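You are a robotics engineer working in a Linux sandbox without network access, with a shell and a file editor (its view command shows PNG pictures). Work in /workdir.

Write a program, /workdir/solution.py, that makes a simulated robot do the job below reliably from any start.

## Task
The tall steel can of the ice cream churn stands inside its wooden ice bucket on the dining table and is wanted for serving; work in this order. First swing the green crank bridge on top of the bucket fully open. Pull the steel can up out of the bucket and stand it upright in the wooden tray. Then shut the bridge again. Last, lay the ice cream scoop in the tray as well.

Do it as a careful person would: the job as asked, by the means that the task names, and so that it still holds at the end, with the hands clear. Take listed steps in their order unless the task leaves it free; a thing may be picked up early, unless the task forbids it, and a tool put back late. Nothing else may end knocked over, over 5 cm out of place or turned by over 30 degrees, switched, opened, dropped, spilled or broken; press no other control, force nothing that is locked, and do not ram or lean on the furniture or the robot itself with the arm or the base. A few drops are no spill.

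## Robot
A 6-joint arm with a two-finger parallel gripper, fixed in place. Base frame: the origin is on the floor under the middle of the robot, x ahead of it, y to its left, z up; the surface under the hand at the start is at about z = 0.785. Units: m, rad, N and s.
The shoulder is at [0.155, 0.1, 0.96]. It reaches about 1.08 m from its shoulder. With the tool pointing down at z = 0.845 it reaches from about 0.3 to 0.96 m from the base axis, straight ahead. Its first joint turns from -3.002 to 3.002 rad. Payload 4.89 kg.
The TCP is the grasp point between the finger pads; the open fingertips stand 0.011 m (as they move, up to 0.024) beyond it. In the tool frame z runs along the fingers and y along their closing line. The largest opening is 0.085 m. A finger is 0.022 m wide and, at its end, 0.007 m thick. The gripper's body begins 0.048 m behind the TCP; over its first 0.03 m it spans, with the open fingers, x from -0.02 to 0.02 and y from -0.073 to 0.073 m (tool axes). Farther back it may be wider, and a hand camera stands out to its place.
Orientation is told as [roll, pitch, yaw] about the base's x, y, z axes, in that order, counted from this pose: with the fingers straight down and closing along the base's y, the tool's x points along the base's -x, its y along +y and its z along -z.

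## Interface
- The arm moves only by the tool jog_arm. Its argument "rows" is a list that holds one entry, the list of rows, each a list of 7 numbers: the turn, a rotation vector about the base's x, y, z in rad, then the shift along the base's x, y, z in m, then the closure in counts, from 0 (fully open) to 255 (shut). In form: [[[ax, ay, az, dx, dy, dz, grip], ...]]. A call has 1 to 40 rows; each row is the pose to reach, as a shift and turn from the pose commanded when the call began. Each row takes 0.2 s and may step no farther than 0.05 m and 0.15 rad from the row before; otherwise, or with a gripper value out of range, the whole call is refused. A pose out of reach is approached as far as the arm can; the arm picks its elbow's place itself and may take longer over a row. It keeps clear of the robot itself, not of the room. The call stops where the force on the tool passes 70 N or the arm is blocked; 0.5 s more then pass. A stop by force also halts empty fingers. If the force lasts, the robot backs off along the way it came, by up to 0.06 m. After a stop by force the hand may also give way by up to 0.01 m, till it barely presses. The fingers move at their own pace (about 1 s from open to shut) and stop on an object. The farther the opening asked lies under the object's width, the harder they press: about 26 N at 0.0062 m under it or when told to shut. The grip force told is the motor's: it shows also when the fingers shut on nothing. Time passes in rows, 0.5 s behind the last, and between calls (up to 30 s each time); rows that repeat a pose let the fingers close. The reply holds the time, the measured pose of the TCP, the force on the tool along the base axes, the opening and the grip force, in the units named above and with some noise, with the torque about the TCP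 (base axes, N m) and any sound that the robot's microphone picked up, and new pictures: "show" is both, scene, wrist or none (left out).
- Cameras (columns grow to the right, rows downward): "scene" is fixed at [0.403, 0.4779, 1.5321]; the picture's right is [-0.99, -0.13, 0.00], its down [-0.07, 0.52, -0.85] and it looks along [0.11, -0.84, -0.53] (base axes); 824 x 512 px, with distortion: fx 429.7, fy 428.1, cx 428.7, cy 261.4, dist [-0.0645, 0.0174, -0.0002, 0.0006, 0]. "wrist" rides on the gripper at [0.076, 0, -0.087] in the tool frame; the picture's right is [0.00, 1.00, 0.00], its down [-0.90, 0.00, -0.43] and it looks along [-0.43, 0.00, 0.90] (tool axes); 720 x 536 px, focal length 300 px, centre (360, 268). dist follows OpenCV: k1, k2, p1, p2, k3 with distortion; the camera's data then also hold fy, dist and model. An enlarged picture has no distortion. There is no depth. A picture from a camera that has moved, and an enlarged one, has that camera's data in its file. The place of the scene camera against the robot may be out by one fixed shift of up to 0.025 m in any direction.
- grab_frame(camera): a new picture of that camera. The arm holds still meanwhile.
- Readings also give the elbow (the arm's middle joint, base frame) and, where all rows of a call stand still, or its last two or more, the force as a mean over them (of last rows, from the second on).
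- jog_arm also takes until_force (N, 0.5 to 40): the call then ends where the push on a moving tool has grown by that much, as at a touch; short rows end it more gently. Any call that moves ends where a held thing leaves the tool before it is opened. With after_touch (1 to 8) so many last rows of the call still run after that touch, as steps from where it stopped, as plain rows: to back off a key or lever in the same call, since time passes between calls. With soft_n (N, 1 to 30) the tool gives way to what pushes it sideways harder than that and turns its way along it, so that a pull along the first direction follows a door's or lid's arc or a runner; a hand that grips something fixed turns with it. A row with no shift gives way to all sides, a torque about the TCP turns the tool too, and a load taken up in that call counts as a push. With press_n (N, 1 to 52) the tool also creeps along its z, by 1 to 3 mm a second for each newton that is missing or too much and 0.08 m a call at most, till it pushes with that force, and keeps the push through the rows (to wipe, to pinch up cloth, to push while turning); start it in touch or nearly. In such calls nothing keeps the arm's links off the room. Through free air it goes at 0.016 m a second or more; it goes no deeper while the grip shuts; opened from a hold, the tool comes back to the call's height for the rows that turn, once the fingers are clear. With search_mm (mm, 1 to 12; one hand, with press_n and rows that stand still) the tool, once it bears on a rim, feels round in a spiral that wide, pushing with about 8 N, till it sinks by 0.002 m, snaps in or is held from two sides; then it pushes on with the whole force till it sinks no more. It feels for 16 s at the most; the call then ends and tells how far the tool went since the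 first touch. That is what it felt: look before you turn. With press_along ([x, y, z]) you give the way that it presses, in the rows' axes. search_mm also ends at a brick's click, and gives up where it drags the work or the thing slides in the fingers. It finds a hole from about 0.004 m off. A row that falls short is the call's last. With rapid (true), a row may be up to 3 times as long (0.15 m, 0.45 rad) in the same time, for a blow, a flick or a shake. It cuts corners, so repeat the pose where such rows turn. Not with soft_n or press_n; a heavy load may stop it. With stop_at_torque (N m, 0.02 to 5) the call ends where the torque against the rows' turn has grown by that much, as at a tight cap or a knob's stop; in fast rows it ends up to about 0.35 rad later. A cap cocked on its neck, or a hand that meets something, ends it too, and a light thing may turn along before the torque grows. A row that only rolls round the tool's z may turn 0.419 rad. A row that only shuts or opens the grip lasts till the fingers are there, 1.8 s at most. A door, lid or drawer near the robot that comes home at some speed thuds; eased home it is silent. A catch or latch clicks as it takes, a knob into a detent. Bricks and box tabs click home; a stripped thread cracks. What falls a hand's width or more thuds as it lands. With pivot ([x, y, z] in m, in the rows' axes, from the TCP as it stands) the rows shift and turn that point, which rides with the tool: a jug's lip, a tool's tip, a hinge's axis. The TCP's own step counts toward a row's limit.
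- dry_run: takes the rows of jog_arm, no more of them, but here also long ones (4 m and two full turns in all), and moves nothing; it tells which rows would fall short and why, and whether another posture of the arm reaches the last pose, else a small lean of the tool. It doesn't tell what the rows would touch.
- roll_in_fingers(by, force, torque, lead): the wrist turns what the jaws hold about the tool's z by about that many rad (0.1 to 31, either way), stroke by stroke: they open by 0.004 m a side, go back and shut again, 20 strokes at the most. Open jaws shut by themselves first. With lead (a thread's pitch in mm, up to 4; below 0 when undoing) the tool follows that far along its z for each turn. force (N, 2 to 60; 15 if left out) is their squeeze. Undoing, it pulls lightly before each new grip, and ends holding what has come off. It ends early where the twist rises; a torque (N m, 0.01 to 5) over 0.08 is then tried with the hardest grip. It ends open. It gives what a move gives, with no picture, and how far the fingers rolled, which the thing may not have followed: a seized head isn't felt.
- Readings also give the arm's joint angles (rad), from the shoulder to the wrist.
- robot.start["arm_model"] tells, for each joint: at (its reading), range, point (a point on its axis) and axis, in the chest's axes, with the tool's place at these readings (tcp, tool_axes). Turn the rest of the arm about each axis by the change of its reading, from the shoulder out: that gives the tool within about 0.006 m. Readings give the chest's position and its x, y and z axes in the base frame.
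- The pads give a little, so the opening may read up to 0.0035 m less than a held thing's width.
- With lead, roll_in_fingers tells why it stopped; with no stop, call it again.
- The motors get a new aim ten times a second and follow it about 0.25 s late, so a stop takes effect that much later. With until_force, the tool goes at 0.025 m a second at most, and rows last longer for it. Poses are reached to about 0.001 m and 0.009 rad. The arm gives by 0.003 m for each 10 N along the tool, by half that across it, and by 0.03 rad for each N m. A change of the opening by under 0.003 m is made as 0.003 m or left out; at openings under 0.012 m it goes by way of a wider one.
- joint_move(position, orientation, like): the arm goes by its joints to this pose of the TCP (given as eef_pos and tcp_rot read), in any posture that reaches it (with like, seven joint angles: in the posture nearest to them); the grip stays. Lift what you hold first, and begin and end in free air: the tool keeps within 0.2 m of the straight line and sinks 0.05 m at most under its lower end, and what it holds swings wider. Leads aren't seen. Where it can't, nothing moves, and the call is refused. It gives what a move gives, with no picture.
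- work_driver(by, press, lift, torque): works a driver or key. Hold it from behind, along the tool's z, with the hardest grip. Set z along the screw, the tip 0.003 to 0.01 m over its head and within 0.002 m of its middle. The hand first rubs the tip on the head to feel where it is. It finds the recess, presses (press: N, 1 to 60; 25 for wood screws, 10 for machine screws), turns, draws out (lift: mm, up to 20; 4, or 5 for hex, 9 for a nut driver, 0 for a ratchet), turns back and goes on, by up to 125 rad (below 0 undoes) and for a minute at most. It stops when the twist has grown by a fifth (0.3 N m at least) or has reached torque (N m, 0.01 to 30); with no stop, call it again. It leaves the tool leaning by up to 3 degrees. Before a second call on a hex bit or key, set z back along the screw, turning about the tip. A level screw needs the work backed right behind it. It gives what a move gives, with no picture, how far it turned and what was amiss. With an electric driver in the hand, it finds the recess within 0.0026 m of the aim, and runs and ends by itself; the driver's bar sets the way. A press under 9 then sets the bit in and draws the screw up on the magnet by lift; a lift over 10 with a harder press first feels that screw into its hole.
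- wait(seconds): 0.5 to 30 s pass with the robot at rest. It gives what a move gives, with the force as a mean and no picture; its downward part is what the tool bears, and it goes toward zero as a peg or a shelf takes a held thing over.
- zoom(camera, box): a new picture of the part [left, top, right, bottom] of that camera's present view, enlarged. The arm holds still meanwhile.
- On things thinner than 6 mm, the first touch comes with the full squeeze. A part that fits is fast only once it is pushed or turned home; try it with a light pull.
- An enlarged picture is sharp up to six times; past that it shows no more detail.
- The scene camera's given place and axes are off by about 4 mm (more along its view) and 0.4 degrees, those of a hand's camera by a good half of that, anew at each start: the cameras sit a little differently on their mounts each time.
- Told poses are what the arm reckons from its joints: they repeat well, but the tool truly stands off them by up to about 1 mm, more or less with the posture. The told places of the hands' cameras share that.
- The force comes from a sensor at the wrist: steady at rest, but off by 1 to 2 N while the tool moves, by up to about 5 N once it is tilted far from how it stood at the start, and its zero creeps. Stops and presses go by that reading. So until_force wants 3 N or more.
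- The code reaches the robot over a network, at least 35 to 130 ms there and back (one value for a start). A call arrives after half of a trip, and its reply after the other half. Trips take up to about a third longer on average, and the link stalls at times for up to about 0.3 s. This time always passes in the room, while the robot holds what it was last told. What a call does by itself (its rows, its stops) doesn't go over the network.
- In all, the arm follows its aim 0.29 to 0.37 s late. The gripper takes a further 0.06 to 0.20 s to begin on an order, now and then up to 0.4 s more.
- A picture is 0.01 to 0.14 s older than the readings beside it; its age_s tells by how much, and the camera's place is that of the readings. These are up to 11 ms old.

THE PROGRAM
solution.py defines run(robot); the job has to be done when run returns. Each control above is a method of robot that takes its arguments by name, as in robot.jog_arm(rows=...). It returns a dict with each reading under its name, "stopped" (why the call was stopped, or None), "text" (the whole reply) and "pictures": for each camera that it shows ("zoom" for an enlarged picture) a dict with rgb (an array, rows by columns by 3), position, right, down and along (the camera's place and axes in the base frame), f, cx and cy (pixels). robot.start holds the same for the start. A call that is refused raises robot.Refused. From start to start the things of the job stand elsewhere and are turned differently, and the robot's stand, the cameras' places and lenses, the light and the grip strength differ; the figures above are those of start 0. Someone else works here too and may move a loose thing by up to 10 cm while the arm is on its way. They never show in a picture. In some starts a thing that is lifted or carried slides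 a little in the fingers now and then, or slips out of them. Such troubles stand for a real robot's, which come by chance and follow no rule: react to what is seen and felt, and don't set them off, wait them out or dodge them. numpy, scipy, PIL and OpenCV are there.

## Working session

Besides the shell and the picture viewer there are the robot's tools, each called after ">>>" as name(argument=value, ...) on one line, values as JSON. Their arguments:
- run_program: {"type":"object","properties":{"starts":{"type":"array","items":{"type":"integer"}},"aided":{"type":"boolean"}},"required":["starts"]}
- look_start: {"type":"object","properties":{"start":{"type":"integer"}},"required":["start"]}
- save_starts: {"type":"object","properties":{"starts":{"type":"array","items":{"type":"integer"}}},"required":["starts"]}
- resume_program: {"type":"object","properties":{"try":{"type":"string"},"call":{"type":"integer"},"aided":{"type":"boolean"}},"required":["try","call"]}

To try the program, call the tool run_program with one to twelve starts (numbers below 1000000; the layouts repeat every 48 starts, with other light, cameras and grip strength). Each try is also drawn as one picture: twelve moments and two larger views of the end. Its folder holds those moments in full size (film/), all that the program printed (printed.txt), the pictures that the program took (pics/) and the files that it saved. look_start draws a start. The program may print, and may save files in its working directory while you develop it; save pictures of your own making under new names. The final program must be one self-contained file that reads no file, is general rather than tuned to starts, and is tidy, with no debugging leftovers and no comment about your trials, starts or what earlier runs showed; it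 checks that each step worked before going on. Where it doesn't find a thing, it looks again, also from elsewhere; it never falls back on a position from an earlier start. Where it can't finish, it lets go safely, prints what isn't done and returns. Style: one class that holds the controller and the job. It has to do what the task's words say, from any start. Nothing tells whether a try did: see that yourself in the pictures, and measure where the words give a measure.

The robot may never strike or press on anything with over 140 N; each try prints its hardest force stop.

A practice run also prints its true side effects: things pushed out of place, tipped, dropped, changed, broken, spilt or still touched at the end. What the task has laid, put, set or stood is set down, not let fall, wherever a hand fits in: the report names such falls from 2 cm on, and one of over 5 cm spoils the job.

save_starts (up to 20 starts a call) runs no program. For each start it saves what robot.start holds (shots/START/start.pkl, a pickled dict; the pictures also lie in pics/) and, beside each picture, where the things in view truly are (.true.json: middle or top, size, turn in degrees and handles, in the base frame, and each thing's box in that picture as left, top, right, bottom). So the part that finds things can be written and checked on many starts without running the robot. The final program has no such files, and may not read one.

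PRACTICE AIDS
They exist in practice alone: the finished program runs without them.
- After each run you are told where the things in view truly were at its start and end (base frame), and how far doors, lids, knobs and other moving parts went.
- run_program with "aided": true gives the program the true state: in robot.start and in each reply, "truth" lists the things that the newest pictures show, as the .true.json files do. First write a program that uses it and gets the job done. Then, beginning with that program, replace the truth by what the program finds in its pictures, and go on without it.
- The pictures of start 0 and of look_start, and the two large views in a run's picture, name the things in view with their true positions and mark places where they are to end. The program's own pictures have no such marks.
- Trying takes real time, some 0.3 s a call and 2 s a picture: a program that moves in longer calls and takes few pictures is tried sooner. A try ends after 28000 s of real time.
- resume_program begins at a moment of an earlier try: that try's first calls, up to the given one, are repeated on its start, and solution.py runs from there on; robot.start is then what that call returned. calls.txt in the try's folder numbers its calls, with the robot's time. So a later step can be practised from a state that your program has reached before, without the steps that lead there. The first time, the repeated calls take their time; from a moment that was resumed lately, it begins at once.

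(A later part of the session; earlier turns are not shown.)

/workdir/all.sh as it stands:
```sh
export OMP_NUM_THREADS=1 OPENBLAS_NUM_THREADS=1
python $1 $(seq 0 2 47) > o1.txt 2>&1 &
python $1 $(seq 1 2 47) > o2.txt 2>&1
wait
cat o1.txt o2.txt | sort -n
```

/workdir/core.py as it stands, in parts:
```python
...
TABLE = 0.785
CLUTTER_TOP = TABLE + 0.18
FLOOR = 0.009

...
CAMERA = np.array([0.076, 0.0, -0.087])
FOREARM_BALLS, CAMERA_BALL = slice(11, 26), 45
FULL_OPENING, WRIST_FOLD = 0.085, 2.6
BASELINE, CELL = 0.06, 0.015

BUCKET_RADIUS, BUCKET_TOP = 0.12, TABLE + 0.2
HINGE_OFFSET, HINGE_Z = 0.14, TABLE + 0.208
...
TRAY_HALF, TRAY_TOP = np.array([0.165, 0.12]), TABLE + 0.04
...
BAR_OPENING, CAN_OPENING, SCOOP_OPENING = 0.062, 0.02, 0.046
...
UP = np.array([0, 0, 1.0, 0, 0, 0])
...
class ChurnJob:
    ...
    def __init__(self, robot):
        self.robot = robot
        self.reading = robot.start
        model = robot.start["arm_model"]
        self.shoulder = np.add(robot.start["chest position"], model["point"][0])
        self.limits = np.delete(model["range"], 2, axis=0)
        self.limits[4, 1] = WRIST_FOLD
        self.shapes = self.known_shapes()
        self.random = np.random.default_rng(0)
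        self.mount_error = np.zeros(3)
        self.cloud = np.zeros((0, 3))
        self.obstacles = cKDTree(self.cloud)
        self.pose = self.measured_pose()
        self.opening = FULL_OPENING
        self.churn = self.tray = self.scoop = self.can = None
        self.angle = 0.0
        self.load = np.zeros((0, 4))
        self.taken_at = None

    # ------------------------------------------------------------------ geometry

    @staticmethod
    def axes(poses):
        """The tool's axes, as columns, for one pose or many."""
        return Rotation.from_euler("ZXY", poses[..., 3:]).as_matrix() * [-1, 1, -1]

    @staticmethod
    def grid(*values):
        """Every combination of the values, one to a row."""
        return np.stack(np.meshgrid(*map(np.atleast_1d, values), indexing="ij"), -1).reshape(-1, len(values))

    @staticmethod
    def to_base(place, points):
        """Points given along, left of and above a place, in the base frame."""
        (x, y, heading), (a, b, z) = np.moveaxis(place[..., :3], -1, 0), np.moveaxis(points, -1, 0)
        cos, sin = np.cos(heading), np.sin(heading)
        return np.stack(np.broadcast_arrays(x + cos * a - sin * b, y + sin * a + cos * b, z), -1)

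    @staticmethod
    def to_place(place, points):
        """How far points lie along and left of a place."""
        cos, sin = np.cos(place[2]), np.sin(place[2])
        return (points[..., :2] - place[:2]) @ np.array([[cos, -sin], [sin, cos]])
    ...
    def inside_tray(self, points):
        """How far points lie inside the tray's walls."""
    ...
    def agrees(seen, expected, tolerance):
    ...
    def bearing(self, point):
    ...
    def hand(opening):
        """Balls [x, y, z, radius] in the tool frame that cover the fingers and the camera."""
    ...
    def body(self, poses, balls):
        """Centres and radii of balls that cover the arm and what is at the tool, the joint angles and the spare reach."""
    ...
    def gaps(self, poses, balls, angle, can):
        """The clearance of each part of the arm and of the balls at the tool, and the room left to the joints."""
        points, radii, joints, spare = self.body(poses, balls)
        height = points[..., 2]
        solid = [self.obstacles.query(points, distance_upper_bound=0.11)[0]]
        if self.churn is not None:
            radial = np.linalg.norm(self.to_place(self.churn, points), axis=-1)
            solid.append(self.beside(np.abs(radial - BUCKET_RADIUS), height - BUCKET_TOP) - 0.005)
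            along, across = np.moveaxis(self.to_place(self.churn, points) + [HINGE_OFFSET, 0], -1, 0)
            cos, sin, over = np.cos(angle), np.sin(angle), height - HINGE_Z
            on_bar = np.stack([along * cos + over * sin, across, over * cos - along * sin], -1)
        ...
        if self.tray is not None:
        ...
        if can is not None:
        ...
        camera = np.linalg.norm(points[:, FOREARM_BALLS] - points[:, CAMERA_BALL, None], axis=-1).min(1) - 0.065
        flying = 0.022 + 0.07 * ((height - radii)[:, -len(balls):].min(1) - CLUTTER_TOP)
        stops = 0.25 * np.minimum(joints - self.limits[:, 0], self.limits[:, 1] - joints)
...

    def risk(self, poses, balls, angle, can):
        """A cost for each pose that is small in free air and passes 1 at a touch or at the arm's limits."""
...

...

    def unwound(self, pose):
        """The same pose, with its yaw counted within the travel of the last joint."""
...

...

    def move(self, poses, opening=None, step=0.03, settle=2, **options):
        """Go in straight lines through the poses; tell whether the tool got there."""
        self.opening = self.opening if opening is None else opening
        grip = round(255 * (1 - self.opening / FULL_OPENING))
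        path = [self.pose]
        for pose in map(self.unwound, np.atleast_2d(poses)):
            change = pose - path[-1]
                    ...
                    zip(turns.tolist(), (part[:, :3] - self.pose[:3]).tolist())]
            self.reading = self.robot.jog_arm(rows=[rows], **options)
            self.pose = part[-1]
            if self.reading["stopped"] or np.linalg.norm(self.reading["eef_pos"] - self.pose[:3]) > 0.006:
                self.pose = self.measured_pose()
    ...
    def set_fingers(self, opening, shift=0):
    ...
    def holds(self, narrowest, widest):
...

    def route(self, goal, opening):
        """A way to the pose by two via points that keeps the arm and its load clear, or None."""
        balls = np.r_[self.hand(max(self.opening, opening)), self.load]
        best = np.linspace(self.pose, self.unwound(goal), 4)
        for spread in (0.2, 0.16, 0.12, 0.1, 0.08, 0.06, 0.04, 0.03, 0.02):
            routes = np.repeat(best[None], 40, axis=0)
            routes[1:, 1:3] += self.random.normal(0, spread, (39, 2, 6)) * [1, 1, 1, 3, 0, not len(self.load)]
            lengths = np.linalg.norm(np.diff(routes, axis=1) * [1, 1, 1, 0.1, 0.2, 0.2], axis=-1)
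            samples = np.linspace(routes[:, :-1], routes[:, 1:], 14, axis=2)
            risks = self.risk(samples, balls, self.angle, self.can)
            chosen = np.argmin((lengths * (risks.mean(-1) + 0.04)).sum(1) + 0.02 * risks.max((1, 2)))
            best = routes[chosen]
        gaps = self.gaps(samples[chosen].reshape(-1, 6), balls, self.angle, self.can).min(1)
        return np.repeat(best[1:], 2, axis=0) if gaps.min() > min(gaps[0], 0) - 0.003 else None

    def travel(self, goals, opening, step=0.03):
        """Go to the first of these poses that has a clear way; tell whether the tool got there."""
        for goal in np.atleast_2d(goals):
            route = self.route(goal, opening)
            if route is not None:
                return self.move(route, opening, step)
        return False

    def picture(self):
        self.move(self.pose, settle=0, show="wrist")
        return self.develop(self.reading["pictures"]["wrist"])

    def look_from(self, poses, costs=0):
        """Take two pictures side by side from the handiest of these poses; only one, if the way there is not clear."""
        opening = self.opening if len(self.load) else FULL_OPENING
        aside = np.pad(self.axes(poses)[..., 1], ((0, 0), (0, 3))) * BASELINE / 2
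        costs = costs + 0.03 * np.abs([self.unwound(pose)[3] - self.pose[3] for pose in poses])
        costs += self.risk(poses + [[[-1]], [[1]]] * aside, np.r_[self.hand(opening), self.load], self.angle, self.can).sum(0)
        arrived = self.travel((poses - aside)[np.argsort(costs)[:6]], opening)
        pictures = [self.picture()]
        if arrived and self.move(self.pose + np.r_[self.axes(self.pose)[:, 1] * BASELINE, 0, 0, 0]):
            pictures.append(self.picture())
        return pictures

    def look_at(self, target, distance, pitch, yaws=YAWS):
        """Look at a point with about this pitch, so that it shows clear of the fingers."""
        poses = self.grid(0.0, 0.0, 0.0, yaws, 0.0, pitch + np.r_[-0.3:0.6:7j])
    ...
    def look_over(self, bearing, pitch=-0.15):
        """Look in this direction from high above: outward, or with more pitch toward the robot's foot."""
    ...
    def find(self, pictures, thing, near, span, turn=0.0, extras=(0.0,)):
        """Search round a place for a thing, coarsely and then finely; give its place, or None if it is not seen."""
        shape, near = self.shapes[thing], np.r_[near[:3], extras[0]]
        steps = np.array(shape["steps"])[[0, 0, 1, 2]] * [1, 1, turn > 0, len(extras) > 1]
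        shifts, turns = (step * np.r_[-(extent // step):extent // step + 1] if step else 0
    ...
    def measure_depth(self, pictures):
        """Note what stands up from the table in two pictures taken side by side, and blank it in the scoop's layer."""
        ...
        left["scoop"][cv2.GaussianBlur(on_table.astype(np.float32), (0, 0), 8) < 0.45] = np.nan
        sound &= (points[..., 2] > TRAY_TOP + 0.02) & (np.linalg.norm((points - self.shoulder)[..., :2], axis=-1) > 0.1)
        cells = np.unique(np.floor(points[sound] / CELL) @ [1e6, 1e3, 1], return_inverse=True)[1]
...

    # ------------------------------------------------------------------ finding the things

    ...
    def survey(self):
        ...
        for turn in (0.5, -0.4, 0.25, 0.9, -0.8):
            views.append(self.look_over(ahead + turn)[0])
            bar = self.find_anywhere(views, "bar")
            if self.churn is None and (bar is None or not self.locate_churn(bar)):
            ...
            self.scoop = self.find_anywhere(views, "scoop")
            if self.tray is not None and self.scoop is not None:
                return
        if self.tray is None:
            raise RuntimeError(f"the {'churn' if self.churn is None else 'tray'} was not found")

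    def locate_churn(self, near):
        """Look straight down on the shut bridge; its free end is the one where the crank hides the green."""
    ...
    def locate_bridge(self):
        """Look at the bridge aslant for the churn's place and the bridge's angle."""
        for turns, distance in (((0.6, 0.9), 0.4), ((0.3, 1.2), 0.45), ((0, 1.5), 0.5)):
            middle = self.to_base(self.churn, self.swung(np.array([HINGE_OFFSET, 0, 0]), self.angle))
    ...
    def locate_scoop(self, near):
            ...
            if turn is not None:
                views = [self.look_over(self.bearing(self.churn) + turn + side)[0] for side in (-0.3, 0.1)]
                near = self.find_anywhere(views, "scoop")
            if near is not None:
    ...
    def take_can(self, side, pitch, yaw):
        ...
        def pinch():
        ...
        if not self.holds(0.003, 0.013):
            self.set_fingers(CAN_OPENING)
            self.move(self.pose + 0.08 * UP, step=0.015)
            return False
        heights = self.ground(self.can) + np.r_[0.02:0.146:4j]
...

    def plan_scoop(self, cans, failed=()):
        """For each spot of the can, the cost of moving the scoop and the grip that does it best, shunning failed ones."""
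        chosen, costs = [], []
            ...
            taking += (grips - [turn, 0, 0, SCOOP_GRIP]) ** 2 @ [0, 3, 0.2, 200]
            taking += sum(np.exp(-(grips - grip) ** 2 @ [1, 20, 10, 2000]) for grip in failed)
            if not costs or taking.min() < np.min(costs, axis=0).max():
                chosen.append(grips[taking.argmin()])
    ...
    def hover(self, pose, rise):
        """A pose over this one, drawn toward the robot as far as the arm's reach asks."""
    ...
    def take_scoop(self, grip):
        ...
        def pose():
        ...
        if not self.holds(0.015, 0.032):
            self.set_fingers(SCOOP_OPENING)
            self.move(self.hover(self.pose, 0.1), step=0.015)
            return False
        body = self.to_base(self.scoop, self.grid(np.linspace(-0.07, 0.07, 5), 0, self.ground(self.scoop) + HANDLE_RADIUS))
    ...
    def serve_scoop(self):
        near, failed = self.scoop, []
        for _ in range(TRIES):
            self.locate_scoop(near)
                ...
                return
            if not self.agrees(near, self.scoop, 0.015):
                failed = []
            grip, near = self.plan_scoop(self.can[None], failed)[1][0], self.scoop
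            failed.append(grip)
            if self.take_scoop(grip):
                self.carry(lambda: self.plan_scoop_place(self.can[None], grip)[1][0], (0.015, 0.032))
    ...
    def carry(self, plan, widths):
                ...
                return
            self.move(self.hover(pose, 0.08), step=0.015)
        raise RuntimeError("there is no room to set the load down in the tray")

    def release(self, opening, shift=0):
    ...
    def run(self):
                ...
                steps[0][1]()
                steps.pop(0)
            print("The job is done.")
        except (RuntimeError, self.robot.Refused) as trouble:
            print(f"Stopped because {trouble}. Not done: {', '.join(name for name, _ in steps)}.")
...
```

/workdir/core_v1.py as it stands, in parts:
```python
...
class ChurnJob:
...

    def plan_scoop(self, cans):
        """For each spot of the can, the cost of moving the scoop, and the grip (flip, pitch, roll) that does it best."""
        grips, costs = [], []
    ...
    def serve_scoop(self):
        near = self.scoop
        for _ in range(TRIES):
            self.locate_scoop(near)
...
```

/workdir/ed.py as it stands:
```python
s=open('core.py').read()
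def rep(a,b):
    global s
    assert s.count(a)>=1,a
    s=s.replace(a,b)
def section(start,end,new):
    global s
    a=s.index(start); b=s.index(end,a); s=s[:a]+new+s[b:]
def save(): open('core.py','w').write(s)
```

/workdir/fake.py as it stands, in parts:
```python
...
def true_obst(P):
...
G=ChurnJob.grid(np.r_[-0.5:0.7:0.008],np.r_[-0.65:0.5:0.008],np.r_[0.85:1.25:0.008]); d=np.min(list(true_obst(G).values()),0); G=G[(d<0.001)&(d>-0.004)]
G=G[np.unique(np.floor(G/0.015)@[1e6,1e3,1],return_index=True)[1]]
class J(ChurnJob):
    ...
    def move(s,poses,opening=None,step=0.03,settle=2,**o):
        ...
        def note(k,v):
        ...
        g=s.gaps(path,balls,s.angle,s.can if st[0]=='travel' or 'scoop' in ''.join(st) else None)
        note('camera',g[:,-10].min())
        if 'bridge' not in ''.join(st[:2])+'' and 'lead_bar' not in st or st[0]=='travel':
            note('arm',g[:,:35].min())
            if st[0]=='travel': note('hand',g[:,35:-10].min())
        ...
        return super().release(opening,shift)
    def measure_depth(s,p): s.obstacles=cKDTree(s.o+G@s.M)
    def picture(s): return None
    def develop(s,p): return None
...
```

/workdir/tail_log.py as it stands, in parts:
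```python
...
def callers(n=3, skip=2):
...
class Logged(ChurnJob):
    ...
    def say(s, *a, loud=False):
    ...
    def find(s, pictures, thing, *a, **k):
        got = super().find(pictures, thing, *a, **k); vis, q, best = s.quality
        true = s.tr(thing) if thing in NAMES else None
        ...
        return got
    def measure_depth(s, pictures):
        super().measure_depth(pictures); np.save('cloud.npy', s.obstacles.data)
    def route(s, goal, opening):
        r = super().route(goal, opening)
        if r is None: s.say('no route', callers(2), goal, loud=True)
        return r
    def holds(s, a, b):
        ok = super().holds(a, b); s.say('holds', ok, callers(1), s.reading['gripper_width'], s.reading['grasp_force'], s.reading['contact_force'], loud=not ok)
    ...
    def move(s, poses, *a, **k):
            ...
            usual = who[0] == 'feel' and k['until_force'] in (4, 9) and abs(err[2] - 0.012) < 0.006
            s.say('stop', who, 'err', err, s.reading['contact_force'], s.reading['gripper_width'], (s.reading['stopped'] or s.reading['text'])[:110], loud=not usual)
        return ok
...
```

```bash
cd /workdir && cp core.py core_v2.py && python - <<'E'
from ed import *
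import ed
rep('''FULL_OPENING, WRIST_FOLD = 0.085, 2.6
''','''FULL_OPENING, WRIST_FOLD = 0.085, 2.6
MAST, MAST_RADIUS = np.array([-0.15, -0.18]), 0.065
MAST_HEAD, MAST_HEAD_RADIUS = np.array([-0.09, -0.18, 0.59]), 0.1
''')
rep('''        self.taken_at = None

''','''        self.taken_at = None
        self.shunned = []

''')
rep('''        solid = [self.obstacles.query(points, distance_upper_bound=0.11)[0]]
''','''        solid = [self.obstacles.query(points, distance_upper_bound=0.11)[0],
                 np.linalg.norm((points - self.shoulder)[..., :2] - MAST, axis=-1) - MAST_RADIUS,
                 np.linalg.norm(points - self.shoulder - MAST_HEAD, axis=-1) - MAST_HEAD_RADIUS]
''')
section('    def risk(self','    def unwound(self','''    @staticmethod
    def dread(gaps):
        """A cost that is small in free air and passes 1 at a touch or at the arm's limits."""
        depths = -gaps / 0.008
        return (np.exp(depths.clip(max=3)) * (depths.clip(min=3) - 2)).sum(-1)

    def risk(self, poses, balls, angle, can):
        """A cost for each pose, for its clearance and for being like one that has failed."""
        costs = self.dread(self.gaps(poses, balls, angle, can))
        for change in (poses - pose for pose in self.shunned):
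            costs += 0.3 * np.exp(-(np.c_[change[:, :2] / 0.04, np.sin(change[:, 3:] / 2) / 0.15] ** 2).sum(1))
        return costs

''')
rep('''    def move(self, poses, opening=None, step=0.03, settle=2, **options):
        """Go in straight lines through the poses; tell whether the tool got there."""
        self.opening = self.opening if opening is None else opening
        grip = round(255 * (1 - self.opening / FULL_OPENING))
''','''    def move(self, poses, opening=None, step=0.03, settle=2, rehearse=False, **options):
        """Go in straight lines through the poses; tell whether the tool got there."""
        opening = self.opening if opening is None else opening
        grip = round(255 * (1 - opening / FULL_OPENING))
''')
rep('''            self.reading = self.robot.jog_arm(rows=[rows], **options)
            self.pose = part[-1]
''','''            if rehearse and "would fall short" in self.robot.dry_run(rows=[rows]):
                return False
            self.reading = self.robot.jog_arm(rows=[rows], **options)
            self.pose, self.opening = part[-1], opening
''')
section('    def route(self','    def picture(self','''    def route(self, goal, opening):
        """A way to the pose by two via points that keeps the arm and its load clear, or None."""
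        balls = np.r_[self.hand(max(self.opening, opening)), self.load]
        best = np.linspace(self.pose, self.unwound(goal), 4)
        for spread in (0.2, 0.16, 0.12, 0.1, 0.08, 0.06, 0.04, 0.03, 0.02):
            routes = np.repeat(best[None], 40, axis=0)
            routes[1:, 1:3] += self.random.normal(0, spread, (39, 2, 6)) * [1, 1, 1, 3, 0, not len(self.load)]
            lengths = np.linalg.norm(np.diff(routes, axis=1) * [1, 1, 1, 0.1, 0.2, 0.2], axis=-1)
            samples = np.linspace(routes[:, :-1], routes[:, 1:], 14, axis=2)
            gaps = self.gaps(samples.reshape(-1, 6), balls, self.angle, self.can).reshape(*samples.shape[:3], -1)
            risks = self.dread(gaps)
            chosen = np.argmin((lengths * (risks.mean(-1) + 0.04)).sum(1) + 0.02 * risks.max((1, 2)))
            best = routes[chosen]
        clear = (gaps[chosen] > gaps[chosen, 0, 0].clip(max=0) - 0.003).all()
        return np.repeat(best[1:], 2, axis=0) if clear else None

    def travel(self, goal, opening, step=0.03):
        """Go to the pose by a clear way and tell whether the tool got there; if not, shun that pose."""
        for _ in range(3):
            route = self.route(goal, opening)
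            if route is not None and self.move(route, opening, step, rehearse=True):
                return True
            if route is not None and self.reading["stopped"]:
                break
        self.shunned.append(goal)
        return False

''')
section('    def look_from(self','    def look_at(self','''    def look_from(self, poses, costs=0):
        """Take two pictures side by side from the handiest of these poses; none, if there is no way to them."""
        opening = self.opening if len(self.load) else FULL_OPENING
        balls = np.r_[self.hand(opening), self.load]
        aside = np.pad(self.axes(poses)[..., 1], ((0, 0), (0, 3))) * BASELINE / 2
        costs = costs + 0.03 * np.abs([self.unwound(pose)[3] - self.pose[3] for pose in poses])
        costs += sum(self.risk(poses + side * aside, balls, self.angle, self.can) for side in (-1, 1))
        for index in np.argsort(costs)[:4]:
            if self.travel(poses[index] - aside[index], opening):
                first = self.picture()
                return [first, self.picture()] if self.move(poses[index] + aside[index]) else [first]
        return []

''')
rep('''        shape, near = self.shapes[thing], np.r_[near[:3], extras[0]]
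''','''        if not pictures:
            return None
        shape, near = self.shapes[thing], np.r_[near[:3], extras[0]]
''')
section('        sound &= (points[..., 2] > TRAY_TOP','    # ------------------------------------------------------------------ finding the things','''        sound &= points[..., 2] > TRAY_TOP + 0.02
        cells = np.unique(np.floor(points[sound] / CELL) @ [1e6, 1e3, 1], return_inverse=True)[1]
        means = np.stack([np.bincount(cells, column) for column in points[sound].T], -1) / np.bincount(cells)[:, None]
        means = means[np.bincount(cells, (depths[sound] / left["f"]) ** 2) > 0.3 * CELL ** 2]
        arm = self.body(left["pose"][None], self.hand(FULL_OPENING))[0][0]
        self.cloud = np.r_[self.cloud, means[cKDTree(arm).query(means)[0] > 0.12]]
        self.sift_obstacles()

    def sift_obstacles(self):
        """Keep the points that are neither specks nor parts of the churn or the tray, whose shapes are known."""
        if self.churn is not None:
            self.cloud = self.cloud[np.linalg.norm(self.to_place(self.churn, self.cloud), axis=1) > 0.18]
        if self.tray is not None:
            self.cloud = self.cloud[self.inside_tray(self.cloud) < -0.03]
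        self.obstacles = cKDTree(self.cloud[cKDTree(self.cloud).query(self.cloud, [5])[0][:, 0] < 2 * CELL])

''')
rep('''            views.append(self.look_over(ahead + turn)[0])
''','''            views += self.look_over(ahead + turn)[:1]
''')
rep('''            if self.tray is not None and self.scoop is not None:
                return
        if self.tray is None:
            raise RuntimeError(f"the {'churn' if self.churn is None else 'tray'} was not found")
''','''            if self.tray is not None and self.scoop is not None:
                break
        if self.tray is None:
            raise RuntimeError(f"the {'churn' if self.churn is None else 'tray'} was not found")
        self.sift_obstacles()
''')
rep('''(((0.6, 0.9), 0.4), ((0.3, 1.2), 0.45), ((0, 1.5), 0.5))''','''(((0.6, 0.9), 0.4), ((0.45, 1.2), 0.45), ((0.75, 1.5), 0.35))''')
rep('''                views = [self.look_over(self.bearing(self.churn) + turn + side)[0] for side in (-0.3, 0.1)]
''','''                bearings = self.bearing(self.churn) + turn + np.array([-0.3, 0.1])
                views = [view for bearing in bearings for view in self.look_over(bearing)[:1]]
''')
rep('''    def plan_scoop(self, cans, failed=()):
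        """For each spot of the can, the cost of moving the scoop and the grip that does it best, shunning failed ones."""''','''    def plan_scoop(self, cans):
        """For each spot of the can, the cost of moving the scoop and the grip that does it best."""''')
rep('''            taking += sum(np.exp(-(grips - grip) ** 2 @ [1, 20, 10, 2000]) for grip in failed)
''','')
rep('''            self.set_fingers(SCOOP_OPENING)
            self.move(self.hover(self.pose, 0.1), step=0.015)
''','''            self.shunned.append(pose())
            self.set_fingers(SCOOP_OPENING)
            self.move(self.hover(self.pose, 0.1), step=0.015)
''')
rep('''            self.set_fingers(CAN_OPENING)
            self.move(self.pose + 0.08 * UP, step=0.015)
''','''            self.shunned.append(pinch())
            self.set_fingers(CAN_OPENING)
            self.move(self.pose + 0.08 * UP, step=0.015)
''')
rep('''        near, failed = self.scoop, []
''','''        near = self.scoop
''')
rep('''            if not self.agrees(near, self.scoop, 0.015):
                failed = []
            grip, near = self.plan_scoop(self.can[None], failed)[1][0], self.scoop
            failed.append(grip)
''','''            grip, near = self.plan_scoop(self.can[None])[1][0], self.scoop
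''')
rep('''                return
            self.move(self.hover(pose, 0.08), step=0.015)
''','''                return
            self.shunned.append(pose)
            self.move(self.hover(pose, 0.08), step=0.015)
''')
rep('''                steps.pop(0)
''','''                steps.pop(0)
                self.shunned = []
''')
save()
s=open('tail_log.py').read()
s=s.replace("(s.reading['stopped'] or s.reading['text'])[:110], loud=not usual)","(s.reading['stopped'] or str([v for k, v in s.reading.items() if 'reach' in k]))[:150], loud=not usual)")
s=s.replace("got = super().find(pictures, thing, *a, **k); vis","if not pictures: s.say('no pictures', callers(2), loud=True); return None\n        got = super().find(pictures, thing, *a, **k); vis")
s=s.replace("    def measure_depth(s, pictures):\n        super().measure_depth(pictures); np.save","    def sift_obstacles(s):\n        super().sift_obstacles(); np.save")
s=s.replace("s.say('no route', callers(2), goal, loud=True)","s.say('no route', callers(2), goal)")
s=s.replace("    def holds(s, a, b):","    def travel(s, goal, *a, **k):\n        ok = super().travel(goal, *a, **k)\n        if not ok: s.say('no travel', callers(2), goal, loud=True)\n        return ok\n    def holds(s, a, b):")
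open('tail_log.py','w').write(s)
s=open('fake.py').read()
s=s.replace("def measure_depth(s,p): s.obstacles=cKDTree(s.o+G@s.M)","def measure_depth(s,p): s.obstacles=cKDTree(s.o+G@s.M)\n    def sift_obstacles(s): pass")
open('fake.py','w').write(s)
E
bash all.sh fake.py | cut -c1-330
```

```text
0 12s rows 520 can@[ 0.425 -0.182] pitch 15; scoop@[ 0.288 -0.2  ] 300 flip 0 rp [0. 0.] pickroll 0 along -0.028 | 
1 13s rows 525 can@[ 0.425 -0.182] pitch 15; scoop@[ 0.288 -0.2  ] 300 flip 0 rp [0. 0.] pickroll 0 along -0.028 | arm=-0.009(travel/travel/look_over)
2 11s rows 559 can@[ 0.391 -0.146] pitch 15; scoop@[ 0.31 -0.24] 330 flip 1 rp [-11.  15.] pickroll 0 along -0.032 | arm=0.002(travel/travel/look_over)
3 10s rows 541 can@[ 0.425 -0.146] pitch 15; scoop@[ 0.287 -0.201] 300 flip 0 rp [11.  0.] pickroll 0 along -0.016 | 
4 12s rows 575 can@[ 0.425 -0.146] pitch 15; scoop@[ 0.288 -0.2  ] 315 flip 0 rp [0. 0.] pickroll 0 along -0.028 | 
5 10s rows 578 can@[ 0.391 -0.146] pitch 15; scoop@[ 0.264 -0.2  ] 255 flip 1 rp [ -4. -15.] pickroll 7 along -0.023 | arm=0.012(travel/travel/look_over)
6 11s rows 563 can@[ 0.391 -0.146] pitch 15; scoop@[ 0.31 -0.24] 330 flip 1 rp [-11.  15.] pickroll 0 along -0.032 | arm=-0.025(travel/travel/look_over)
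7 11s rows 503 can@[ 0.425 -0.146] pitch 15; scoop@[ 0.288 -0.2  ] 300 flip 1 rp [0. 0.] pickroll 0 along -0.028 | 
8 10s rows 509 can@[ 0.425 -0.182] pitch 15; scoop@[ 0.288 -0.2  ] 300 flip 1 rp [0. 0.] pickroll 0 along -0.028 | 
9 11s rows 537 can@[ 0.425 -0.182] pitch 15; scoop@[ 0.288 -0.2  ] 300 flip 0 rp [0. 0.] pickroll 0 along -0.028 | arm=-0.009(travel/travel/look_over)
10 11s rows 559 can@[ 0.425 -0.146] pitch 15; scoop@[ 0.288 -0.2  ] 315 flip 0 rp [0. 0.] pickroll 0 along -0.028 | 
11 10s rows 568 can@[ 0.358 -0.146] pitch 30; scoop@[ 0.312 -0.26 ] 180 flip 1 rp [-14. -30.] pickroll -14 along -0.004 | chair=0.013(feel/carry/serve_scoop) arm=0.007(feel/carry/serve_can) hand=0.011(travel/travel/look_at)
12 9s rows 711 can@[ 0.392 -0.146] pitch 15; scoop@[ 0.286 -0.22 ] 135 flip 1 rp [ 11. -15.] pickroll 0 along -0.012 | 
13 10s rows 549 can@[ 0.425 -0.146] pitch 15; scoop@[ 0.288 -0.2  ] 315 flip 0 rp [0. 0.] pickroll 0 along -0.028 | arm=-0.042(travel/travel/look_over)
14 10s rows 593 can@[ 0.425 -0.146] pitch 15; scoop@[ 0.288 -0.2  ] 315 flip 0 rp [0. 0.] pickroll 0 along -0.028 | chair=-0.043(travel/travel/look_over) arm=-0.040(travel/travel/look_over)
15 11s rows 584 can@[ 0.425 -0.144] pitch 0; scoop@[ 0.288 -0.2  ] 75 flip 0 rp [ 0. 15.] pickroll 0 along -0.024 | 
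16 11s rows 545 can@[ 0.425 -0.146] pitch 15; scoop@[ 0.312 -0.24 ] 345 flip 1 rp [ 0. 15.] pickroll 0 along -0.032 | arm=0.015(travel/travel/look_over)
17 10s rows 545 can@[ 0.425 -0.146] pitch 15; scoop@[ 0.287 -0.201] 255 flip 0 rp [11. 15.] pickroll 0 along -0.024 | 
18 11s rows 629 can@[ 0.425 -0.144] pitch 0; scoop@[ 0.312 -0.24 ] 345 flip 1 rp [-4. 15.] pickroll 7 along -0.033 | 
19 10s rows 574 can@[ 0.425 -0.146] pitch 15; scoop@[ 0.288 -0.2  ] 300 flip 0 rp [7. 0.] pickroll 7 along -0.028 | 
20 10s rows 559 can@[ 0.391 -0.146] pitch 15; scoop@[ 0.287 -0.201] 315 flip 0 rp [11.  0.] pickroll 0 along -0.028 | arm=0.011(travel/travel/look_over) hand=0.013(travel/travel/carry/serve_scoop)
21 10s rows 511 can@[ 0.391 -0.146] pitch 15; scoop@[ 0.264 -0.2  ] 90 flip 0 rp [ 0. 15.] pickroll 0 along -0.024 | 
22 11s rows 541 can@[ 0.425 -0.146] pitch 15; scoop@[ 0.288 -0.2  ] 300 flip 0 rp [0. 0.] pickroll 0 along -0.028 | 
23 9s rows 692 can@[ 0.392 -0.146] pitch 15; scoop@[ 0.264 -0.2  ] 255 flip 1 rp [ -7. -15.] pickroll -7 along -0.023 | 
24 10s rows 526 can@[ 0.425 -0.146] pitch 15; scoop@[ 0.288 -0.2  ] 255 flip 0 rp [14. 15.] pickroll 14 along -0.010 | 
25 10s rows 546 can@[ 0.425 -0.146] pitch 15; scoop@[ 0.288 -0.2  ] 300 flip 0 rp [4. 0.] pickroll -7 along -0.028 | 
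26 11s rows 524 can@[ 0.425 -0.219] pitch 15; scoop@[ 0.288 -0.18 ] 225 flip 0 rp [ 0. 30.] pickroll 0 along -0.020 | arm=-0.011(travel/travel/look_over)
27 11s rows 625 can@[ 0.425 -0.144] pitch 0; scoop@[ 0.336 -0.24 ] 345 flip 1 rp [ 0. 15.] pickroll 0 along -0.032 | 
28 11s rows 536 can@[ 0.425 -0.182] pitch 15; scoop@[ 0.288 -0.2  ] 300 flip 0 rp [0. 0.] pickroll 0 along -0.028 | 
29 11s rows 528 can@[ 0.425 -0.146] pitch 15; scoop@[ 0.288 -0.2  ] 315 flip 0 rp [0. 0.] pickroll 0 along -0.028 | 
30 11s rows 526 can@[ 0.425 -0.146] pitch 15; scoop@[ 0.312 -0.24 ] 345 flip 1 rp [ 0. 15.] pickroll 0 along -0.032 | 
31 10s rows 603 can@[ 0.425 -0.144] pitch 0; scoop@[ 0.337 -0.24 ] 345 flip 1 rp [-3. 15.] pickroll -14 along -0.034 | 
32 11s rows 537 can@[ 0.425 -0.146] pitch 15; scoop@[ 0.288 -0.18 ] 315 flip 0 rp [7. 0.] pickroll 7 along -0.016 | arm=-0.012(travel/travel/look_over)
33 12s rows 546 can@[ 0.425 -0.182] pitch 15; scoop@[ 0.288 -0.2  ] 300 flip 0 rp [0. 0.] pickroll 0 along -0.028 | arm=-0.000(travel/travel/look_over)
34 9s rows 535 can@[ 0.325 -0.145] pitch 30; scoop@[ 0.313 -0.26 ] 0 flip 0 rp [ -4. -15.] pickroll 7 along -0.045 | 
35 9s rows 726 can@[ 0.392 -0.146] pitch 15; scoop@[ 0.288 -0.22 ] 135 flip 1 rp [ 14. -15.] pickroll 14 along -0.010 | 
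36 9s rows 516 can@[ 0.425 -0.182] pitch 15; scoop@[ 0.288 -0.2  ] 300 flip 0 rp [3. 0.] pickroll 14 along -0.028 | 
37 10s rows 618 can@[ 0.427 -0.18 ] pitch 15; scoop@[ 0.288 -0.2  ] 300 flip 1 rp [0. 0.] pickroll 0 along -0.028 | arm=-0.067(look_at/locate_bridge/open_bridge)
38 11s rows 516 can@[ 0.425 -0.182] pitch 15; scoop@[ 0.287 -0.201] 255 flip 0 rp [11. 15.] pickroll 0 along -0.024 | 
39 9s rows 558 can@[ 0.425 -0.182] pitch 15; scoop@[ 0.288 -0.2  ] 60 flip 0 rp [-3.  0.] pickroll -14 along -0.016 | arm=0.013(feel/take_scoop/serve_scoop)
40 10s rows 598 can@[ 0.392 -0.145] pitch 40; scoop@[ 0.289 -0.219] 135 flip 0 rp [-14.  15.] pickroll -14 along -0.010 | arm=0.008(feel/take_scoop/serve_scoop) hand2=0.006(feel/take_can/serve_can)
41 9s rows 549 can@[ 0.392 -0.146] pitch 40; scoop@[ 0.264 -0.2  ] 105 flip 1 rp [  4. -15.] pickroll -7 along -0.047 | arm=0.011(feel/take_can/serve_can) hand2=0.006(feel/take_can/serve_can)
42 10s rows 650 can@[ 0.425 -0.144] pitch 0; scoop@[ 0.288 -0.2  ] 255 flip 1 rp [ -4. -15.] pickroll 7 along -0.023 | 
43 10s rows 613 can@[ 0.425 -0.144] pitch 0; scoop@[ 0.288 -0.2  ] 255 flip 1 rp [ -7. -15.] pickroll -7 along -0.023 | 
44 9s rows 609 can@[ 0.425 -0.144] pitch 0; scoop@[ 0.312 -0.24 ] 345 flip 1 rp [-7. 15.] pickroll -7 along -0.033 | 
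45 11s rows 523 can@[ 0.425 -0.182] pitch 15; scoop@[ 0.288 -0.2  ] 300 flip 0 rp [0. 0.] pickroll 0 along -0.028 | 
46 10s rows 537 can@[ 0.391 -0.145] pitch 15; scoop@[ 0.31 -0.24] 330 flip 1 rp [-11.  15.] pickroll 0 along -0.032 | 
47 9s rows 541 can@[ 0.425 -0.146] pitch 15; scoop@[ 0.288 -0.2  ] 300 flip 0 rp [4. 0.] pickroll -7 along -0.028 | arm=-0.015(travel/travel/look_over)
```

```bash
cd /workdir && cat > t17.py <<'E'
import sys; from fake import *
for st in map(int,sys.argv[1:]):
    j=one(st)
    print('start',j.robot.start['joint angles'])
    for n,p in enumerate(j.path):
        pts,rad,jo,sp=j.body(p,j.hand(0.085))
        post=(np.linalg.norm((pts-j.shoulder)[...,:2]-MAST,axis=-1)-MAST_RADIUS-rad); head=np.linalg.norm(pts-j.shoulder-MAST_HEAD,axis=-1)-MAST_HEAD_RADIUS-rad
        ch=(true_obst((pts-j.o)@j.M.T)['chair']-rad)
        if min(post.min(),head.min(),ch.min())<0.01 or (np.abs(p[-1,3]-p[0,3])>5):
            print(n,p[0],p[-1],'post %.3f (%.3f %.3f) head %.3f (%.3f %.3f) chair %.3f (%.3f)'%(post.min(),post[0].min(),post[-1].min(),head.min(),head[0].min(),head[-1].min(),ch.min(),ch[-1].min()),jo[0],jo[-1])
E
python t17.py 1 6 13 14 37 47 | cut -c1-330
```

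```text
1 12s rows 525 can@[ 0.425 -0.182] pitch 15; scoop@[ 0.288 -0.2  ] 300 flip 0 rp [0. 0.] pickroll 0 along -0.028 | arm=-0.009(travel/travel/look_over)
start [-1.386, -0.18, 0.0, 1.061, 0.878, 1.571, -1.386]
0 [ 0.252 -0.295  1.385  0.     0.002  0.   ] [ 0.325 -0.215  1.405 -0.594  0.     0.5  ] post 0.080 (0.080 0.126) head -0.009 (-0.009 0.074) chair 0.246 (0.248) [-1.385 -0.181  1.063  0.88   1.57  -1.385] [-0.957  0.187  0.57   0.284  1.742 -0.322]
6 10s rows 563 can@[ 0.391 -0.146] pitch 15; scoop@[ 0.31 -0.24] 330 flip 1 rp [-11.  15.] pickroll 0 along -0.032 | arm=-0.025(travel/travel/look_over)
start [-1.529, 0.105, 0.0, 0.789, 0.895, 1.571, -1.527]
0 [ 0.213 -0.444  1.387  0.    -0.001  0.   ] [ 0.319 -0.222  1.405 -0.621  0.     0.5  ] post 0.059 (0.059 0.124) head -0.025 (-0.025 0.069) chair 0.190 (0.269) [-1.529  0.106  0.787  0.894  1.571 -1.529] [-0.984  0.187  0.568  0.283  1.742 -0.322]
13 10s rows 549 can@[ 0.425 -0.146] pitch 15; scoop@[ 0.288 -0.2  ] 315 flip 0 rp [0. 0.] pickroll 0 along -0.028 | arm=-0.042(travel/travel/look_over)
start [-1.634, -0.03, 0.0, 0.731, 0.702, 1.571, -1.634]
0 [ 0.172 -0.348  1.442  0.     0.     0.   ] [ 0.286 -0.255  1.405 -0.757  0.     0.5  ] post 0.032 (0.032 0.113) head -0.042 (-0.042 0.047) chair 0.244 (0.284) [-1.633 -0.03   0.731  0.702  1.571 -1.633] [-1.121  0.187  0.569  0.284  1.742 -0.322]
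14 10s rows 593 can@[ 0.425 -0.146] pitch 15; scoop@[ 0.288 -0.2  ] 315 flip 0 rp [0. 0.] pickroll 0 along -0.028 | chair=-0.043(travel/travel/look_over) arm=-0.040(travel/travel/look_over)
start [-1.667, 0.178, 0.0, 0.703, 0.88, 1.571, -1.667]
0 [ 0.147 -0.488  1.386  0.     0.     0.   ] [ 0.286 -0.255  1.405 -0.757  0.     0.5  ] post 0.034 (0.034 0.113) head -0.040 (-0.040 0.047) chair -0.043 (0.284) [-1.667  0.178  0.702  0.88   1.571 -1.667] [-1.121  0.186  0.57   0.285  1.742 -0.322]
37 10s rows 618 can@[ 0.427 -0.18 ] pitch 15; scoop@[ 0.288 -0.2  ] 300 flip 1 rp [0. 0.] pickroll 0 along -0.028 | arm=-0.067(look_at/locate_bridge/open_bridge)
start [-0.52, -0.234, 0.0, 1.098, 0.864, 1.571, -0.522]
20 [ 0.352 -0.137  1.286  2.171  0.     0.94 ] [ 0.303 -0.171  1.286 -4.112  0.     0.94 ] post 0.003 (0.127 0.181) head -0.067 (0.133 0.160) chair 0.069 (0.166) [-0.683 -0.83   2.137  2.227  1.802 -2.969] [-1.64  -1.158  2.118  1.781  1.046  2.705]
37 [ 0.271 -0.249  1.324 -3.812  0.     0.79 ] [ 0.48  -0.354  1.308  1.571  0.     0.175] post 0.076 (0.113 0.129) head 0.025 (0.025 0.096) chair 0.115 (0.225) [-2.063 -0.855  1.773  1.095  0.797  1.822] [-0.898  0.104  1.073  1.314  1.679 -2.476]
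47 9s rows 541 can@[ 0.425 -0.146] pitch 15; scoop@[ 0.288 -0.2  ] 300 flip 0 rp [4. 0.] pickroll -7 along -0.028 | arm=-0.015(travel/travel/look_over)
start [-1.428, -0.176, 0.0, 1.056, 0.88, 1.571, -1.428]
0 [ 0.239 -0.305  1.386 -0.002  0.     0.   ] [ 0.286 -0.255  1.405 -0.757  0.     0.5  ] post 0.072 (0.072 0.113) head -0.015 (-0.015 0.047) chair 0.243 (0.284) [-1.428 -0.176  1.057  0.881  1.571 -1.426] [-1.121  0.187  0.569  0.284  1.742 -0.322]
```

```bash
cd /workdir && python - <<'E'
from ed import *
rep('''CLUTTER_TOP = TABLE + 0.18
''','''CLUTTER_TOP, FURNITURE_TOP = TABLE + 0.18, TABLE + 0.48
''')
rep('''FOREARM_BALLS, CAMERA_BALL = slice(11, 26), 45''','''FOREARM_BALLS, HAND_BALLS, CAMERA_BALL = slice(11, 26), slice(30, None), 45''')
section('        flying = 0.022','    @staticmethod\n    def dread','''        lowest = (height - radii)[:, HAND_BALLS].min(1)
        flying = 0.022 + 0.07 * (lowest - CLUTTER_TOP) if len(self.cloud) else lowest - FURNITURE_TOP
        column = (np.linalg.norm((points - self.shoulder)[..., :2], axis=-1) - radii)[:, HAND_BALLS].min(1) - 0.19
        stops = 0.25 * np.minimum(joints - self.limits[:, 0], self.limits[:, 1] - joints)
        return np.c_[np.min(solid, 0) - radii, camera, flying, stops, 2 * spare - 0.002, column]

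''')
save()
s=open('fake.py').read()
s=s.replace("s.obstacles=cKDTree(s.o+G@s.M)","s.cloud=s.o+G@s.M; s.obstacles=cKDTree(s.cloud)")
s=s.replace("            note('arm',g[:,:35].min())","            if len(s.path)>1: note('arm',g[:,:35].min())")
s=s.replace("note('camera',g[:,-10].min())","note('camera',g[:,-10].min()); note('column',g[:,-1].min()); note('spin',1-np.abs(np.diff(q,axis=0)).max()*4)")
open('fake.py','w').write(s)
E
bash all.sh fake.py | sed 's/can@.*along [-0-9.]*//' | cut -c1-330
```

```text
0 12s rows 520  | 
1 12s rows 525  | 
2 11s rows 559  | 
3 10s rows 543  | 
4 11s rows 575  | 
5 10s rows 578  | 
6 11s rows 563  | 
7 10s rows 504  | 
8 11s rows 509  | 
9 12s rows 537  | 
10 13s rows 571  | 
11 11s rows 568  | chair=0.013(feel/carry/serve_scoop) hand=0.011(travel/travel/look_at) arm=0.007(feel/carry/serve_can)
12 10s rows 713  | 
13 11s rows 549  | 
14 10s rows 575  | 
15 11s rows 561  | 
16 11s rows 548  | 
17 11s rows 547  | 
18 11s rows 608  | 
19 10s rows 574  | 
20 12s rows 547  | hand=0.013(travel/travel/carry/serve_scoop)
21 12s rows 511  | 
22 12s rows 541  | 
23 10s rows 703  | 
24 11s rows 526  | 
25 11s rows 547  | 
26 13s rows 524  | 
27 13s rows 602  | 
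28 11s rows 548  | 
29 12s rows 533  | 
30 11s rows 526  | 
31 10s rows 580  | 
32 12s rows 537  | 
33 12s rows 540  | 
34 10s rows 535  | 
35 10s rows 737  | 
36 10s rows 524  | 
37 11s rows 577  | 
38 12s rows 516  | 
39 9s rows 558  | arm=0.013(feel/take_scoop/serve_scoop)
40 10s rows 598  | arm=0.008(feel/take_scoop/serve_scoop) hand2=0.006(feel/take_can/serve_can)
41 9s rows 549  | arm=0.011(feel/take_can/serve_can) hand2=0.006(feel/take_can/serve_can)
42 10s rows 627  | 
43 10s rows 595  | 
44 11s rows 586  | 
45 12s rows 525  | 
46 11s rows 537  | 
47 11s rows 541  | 
```

```bash
cd /workdir && cat core.py tail_log.py > solution.py && python -c "import solution" && grep -n "FURNITURE_TOP\|column" core.py | head
```

```text
16:CLUTTER_TOP, FURNITURE_TOP = TABLE + 0.18, TABLE + 0.48
74:        """The tool's axes, as columns, for one pose or many."""
194:        flying = 0.022 + 0.07 * (lowest - CLUTTER_TOP) if len(self.cloud) else lowest - FURNITURE_TOP
195:        column = (np.linalg.norm((points - self.shoulder)[..., :2], axis=-1) - radii)[:, HAND_BALLS].min(1) - 0.19
197:        return np.c_[np.min(solid, 0) - radii, camera, flying, stops, 2 * spare - 0.002, column]
352:        rows, columns = picture["rgb"].shape[:2]
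353:        rays = self.grid(np.r_[1.5:columns:4], np.r_[1.5:rows:4], 1) @ np.linalg.inv(matrix).T
358:        blank = np.where(hidden.any(1), np.nan, 0).reshape(len(np.r_[1.5:columns:4]), -1).T
359:        blank = cv2.resize(blank.astype(np.float32), (columns, rows), interpolation=cv2.INTER_NEAREST)
453:        rows, columns = np.indices(shifts.shape)
```

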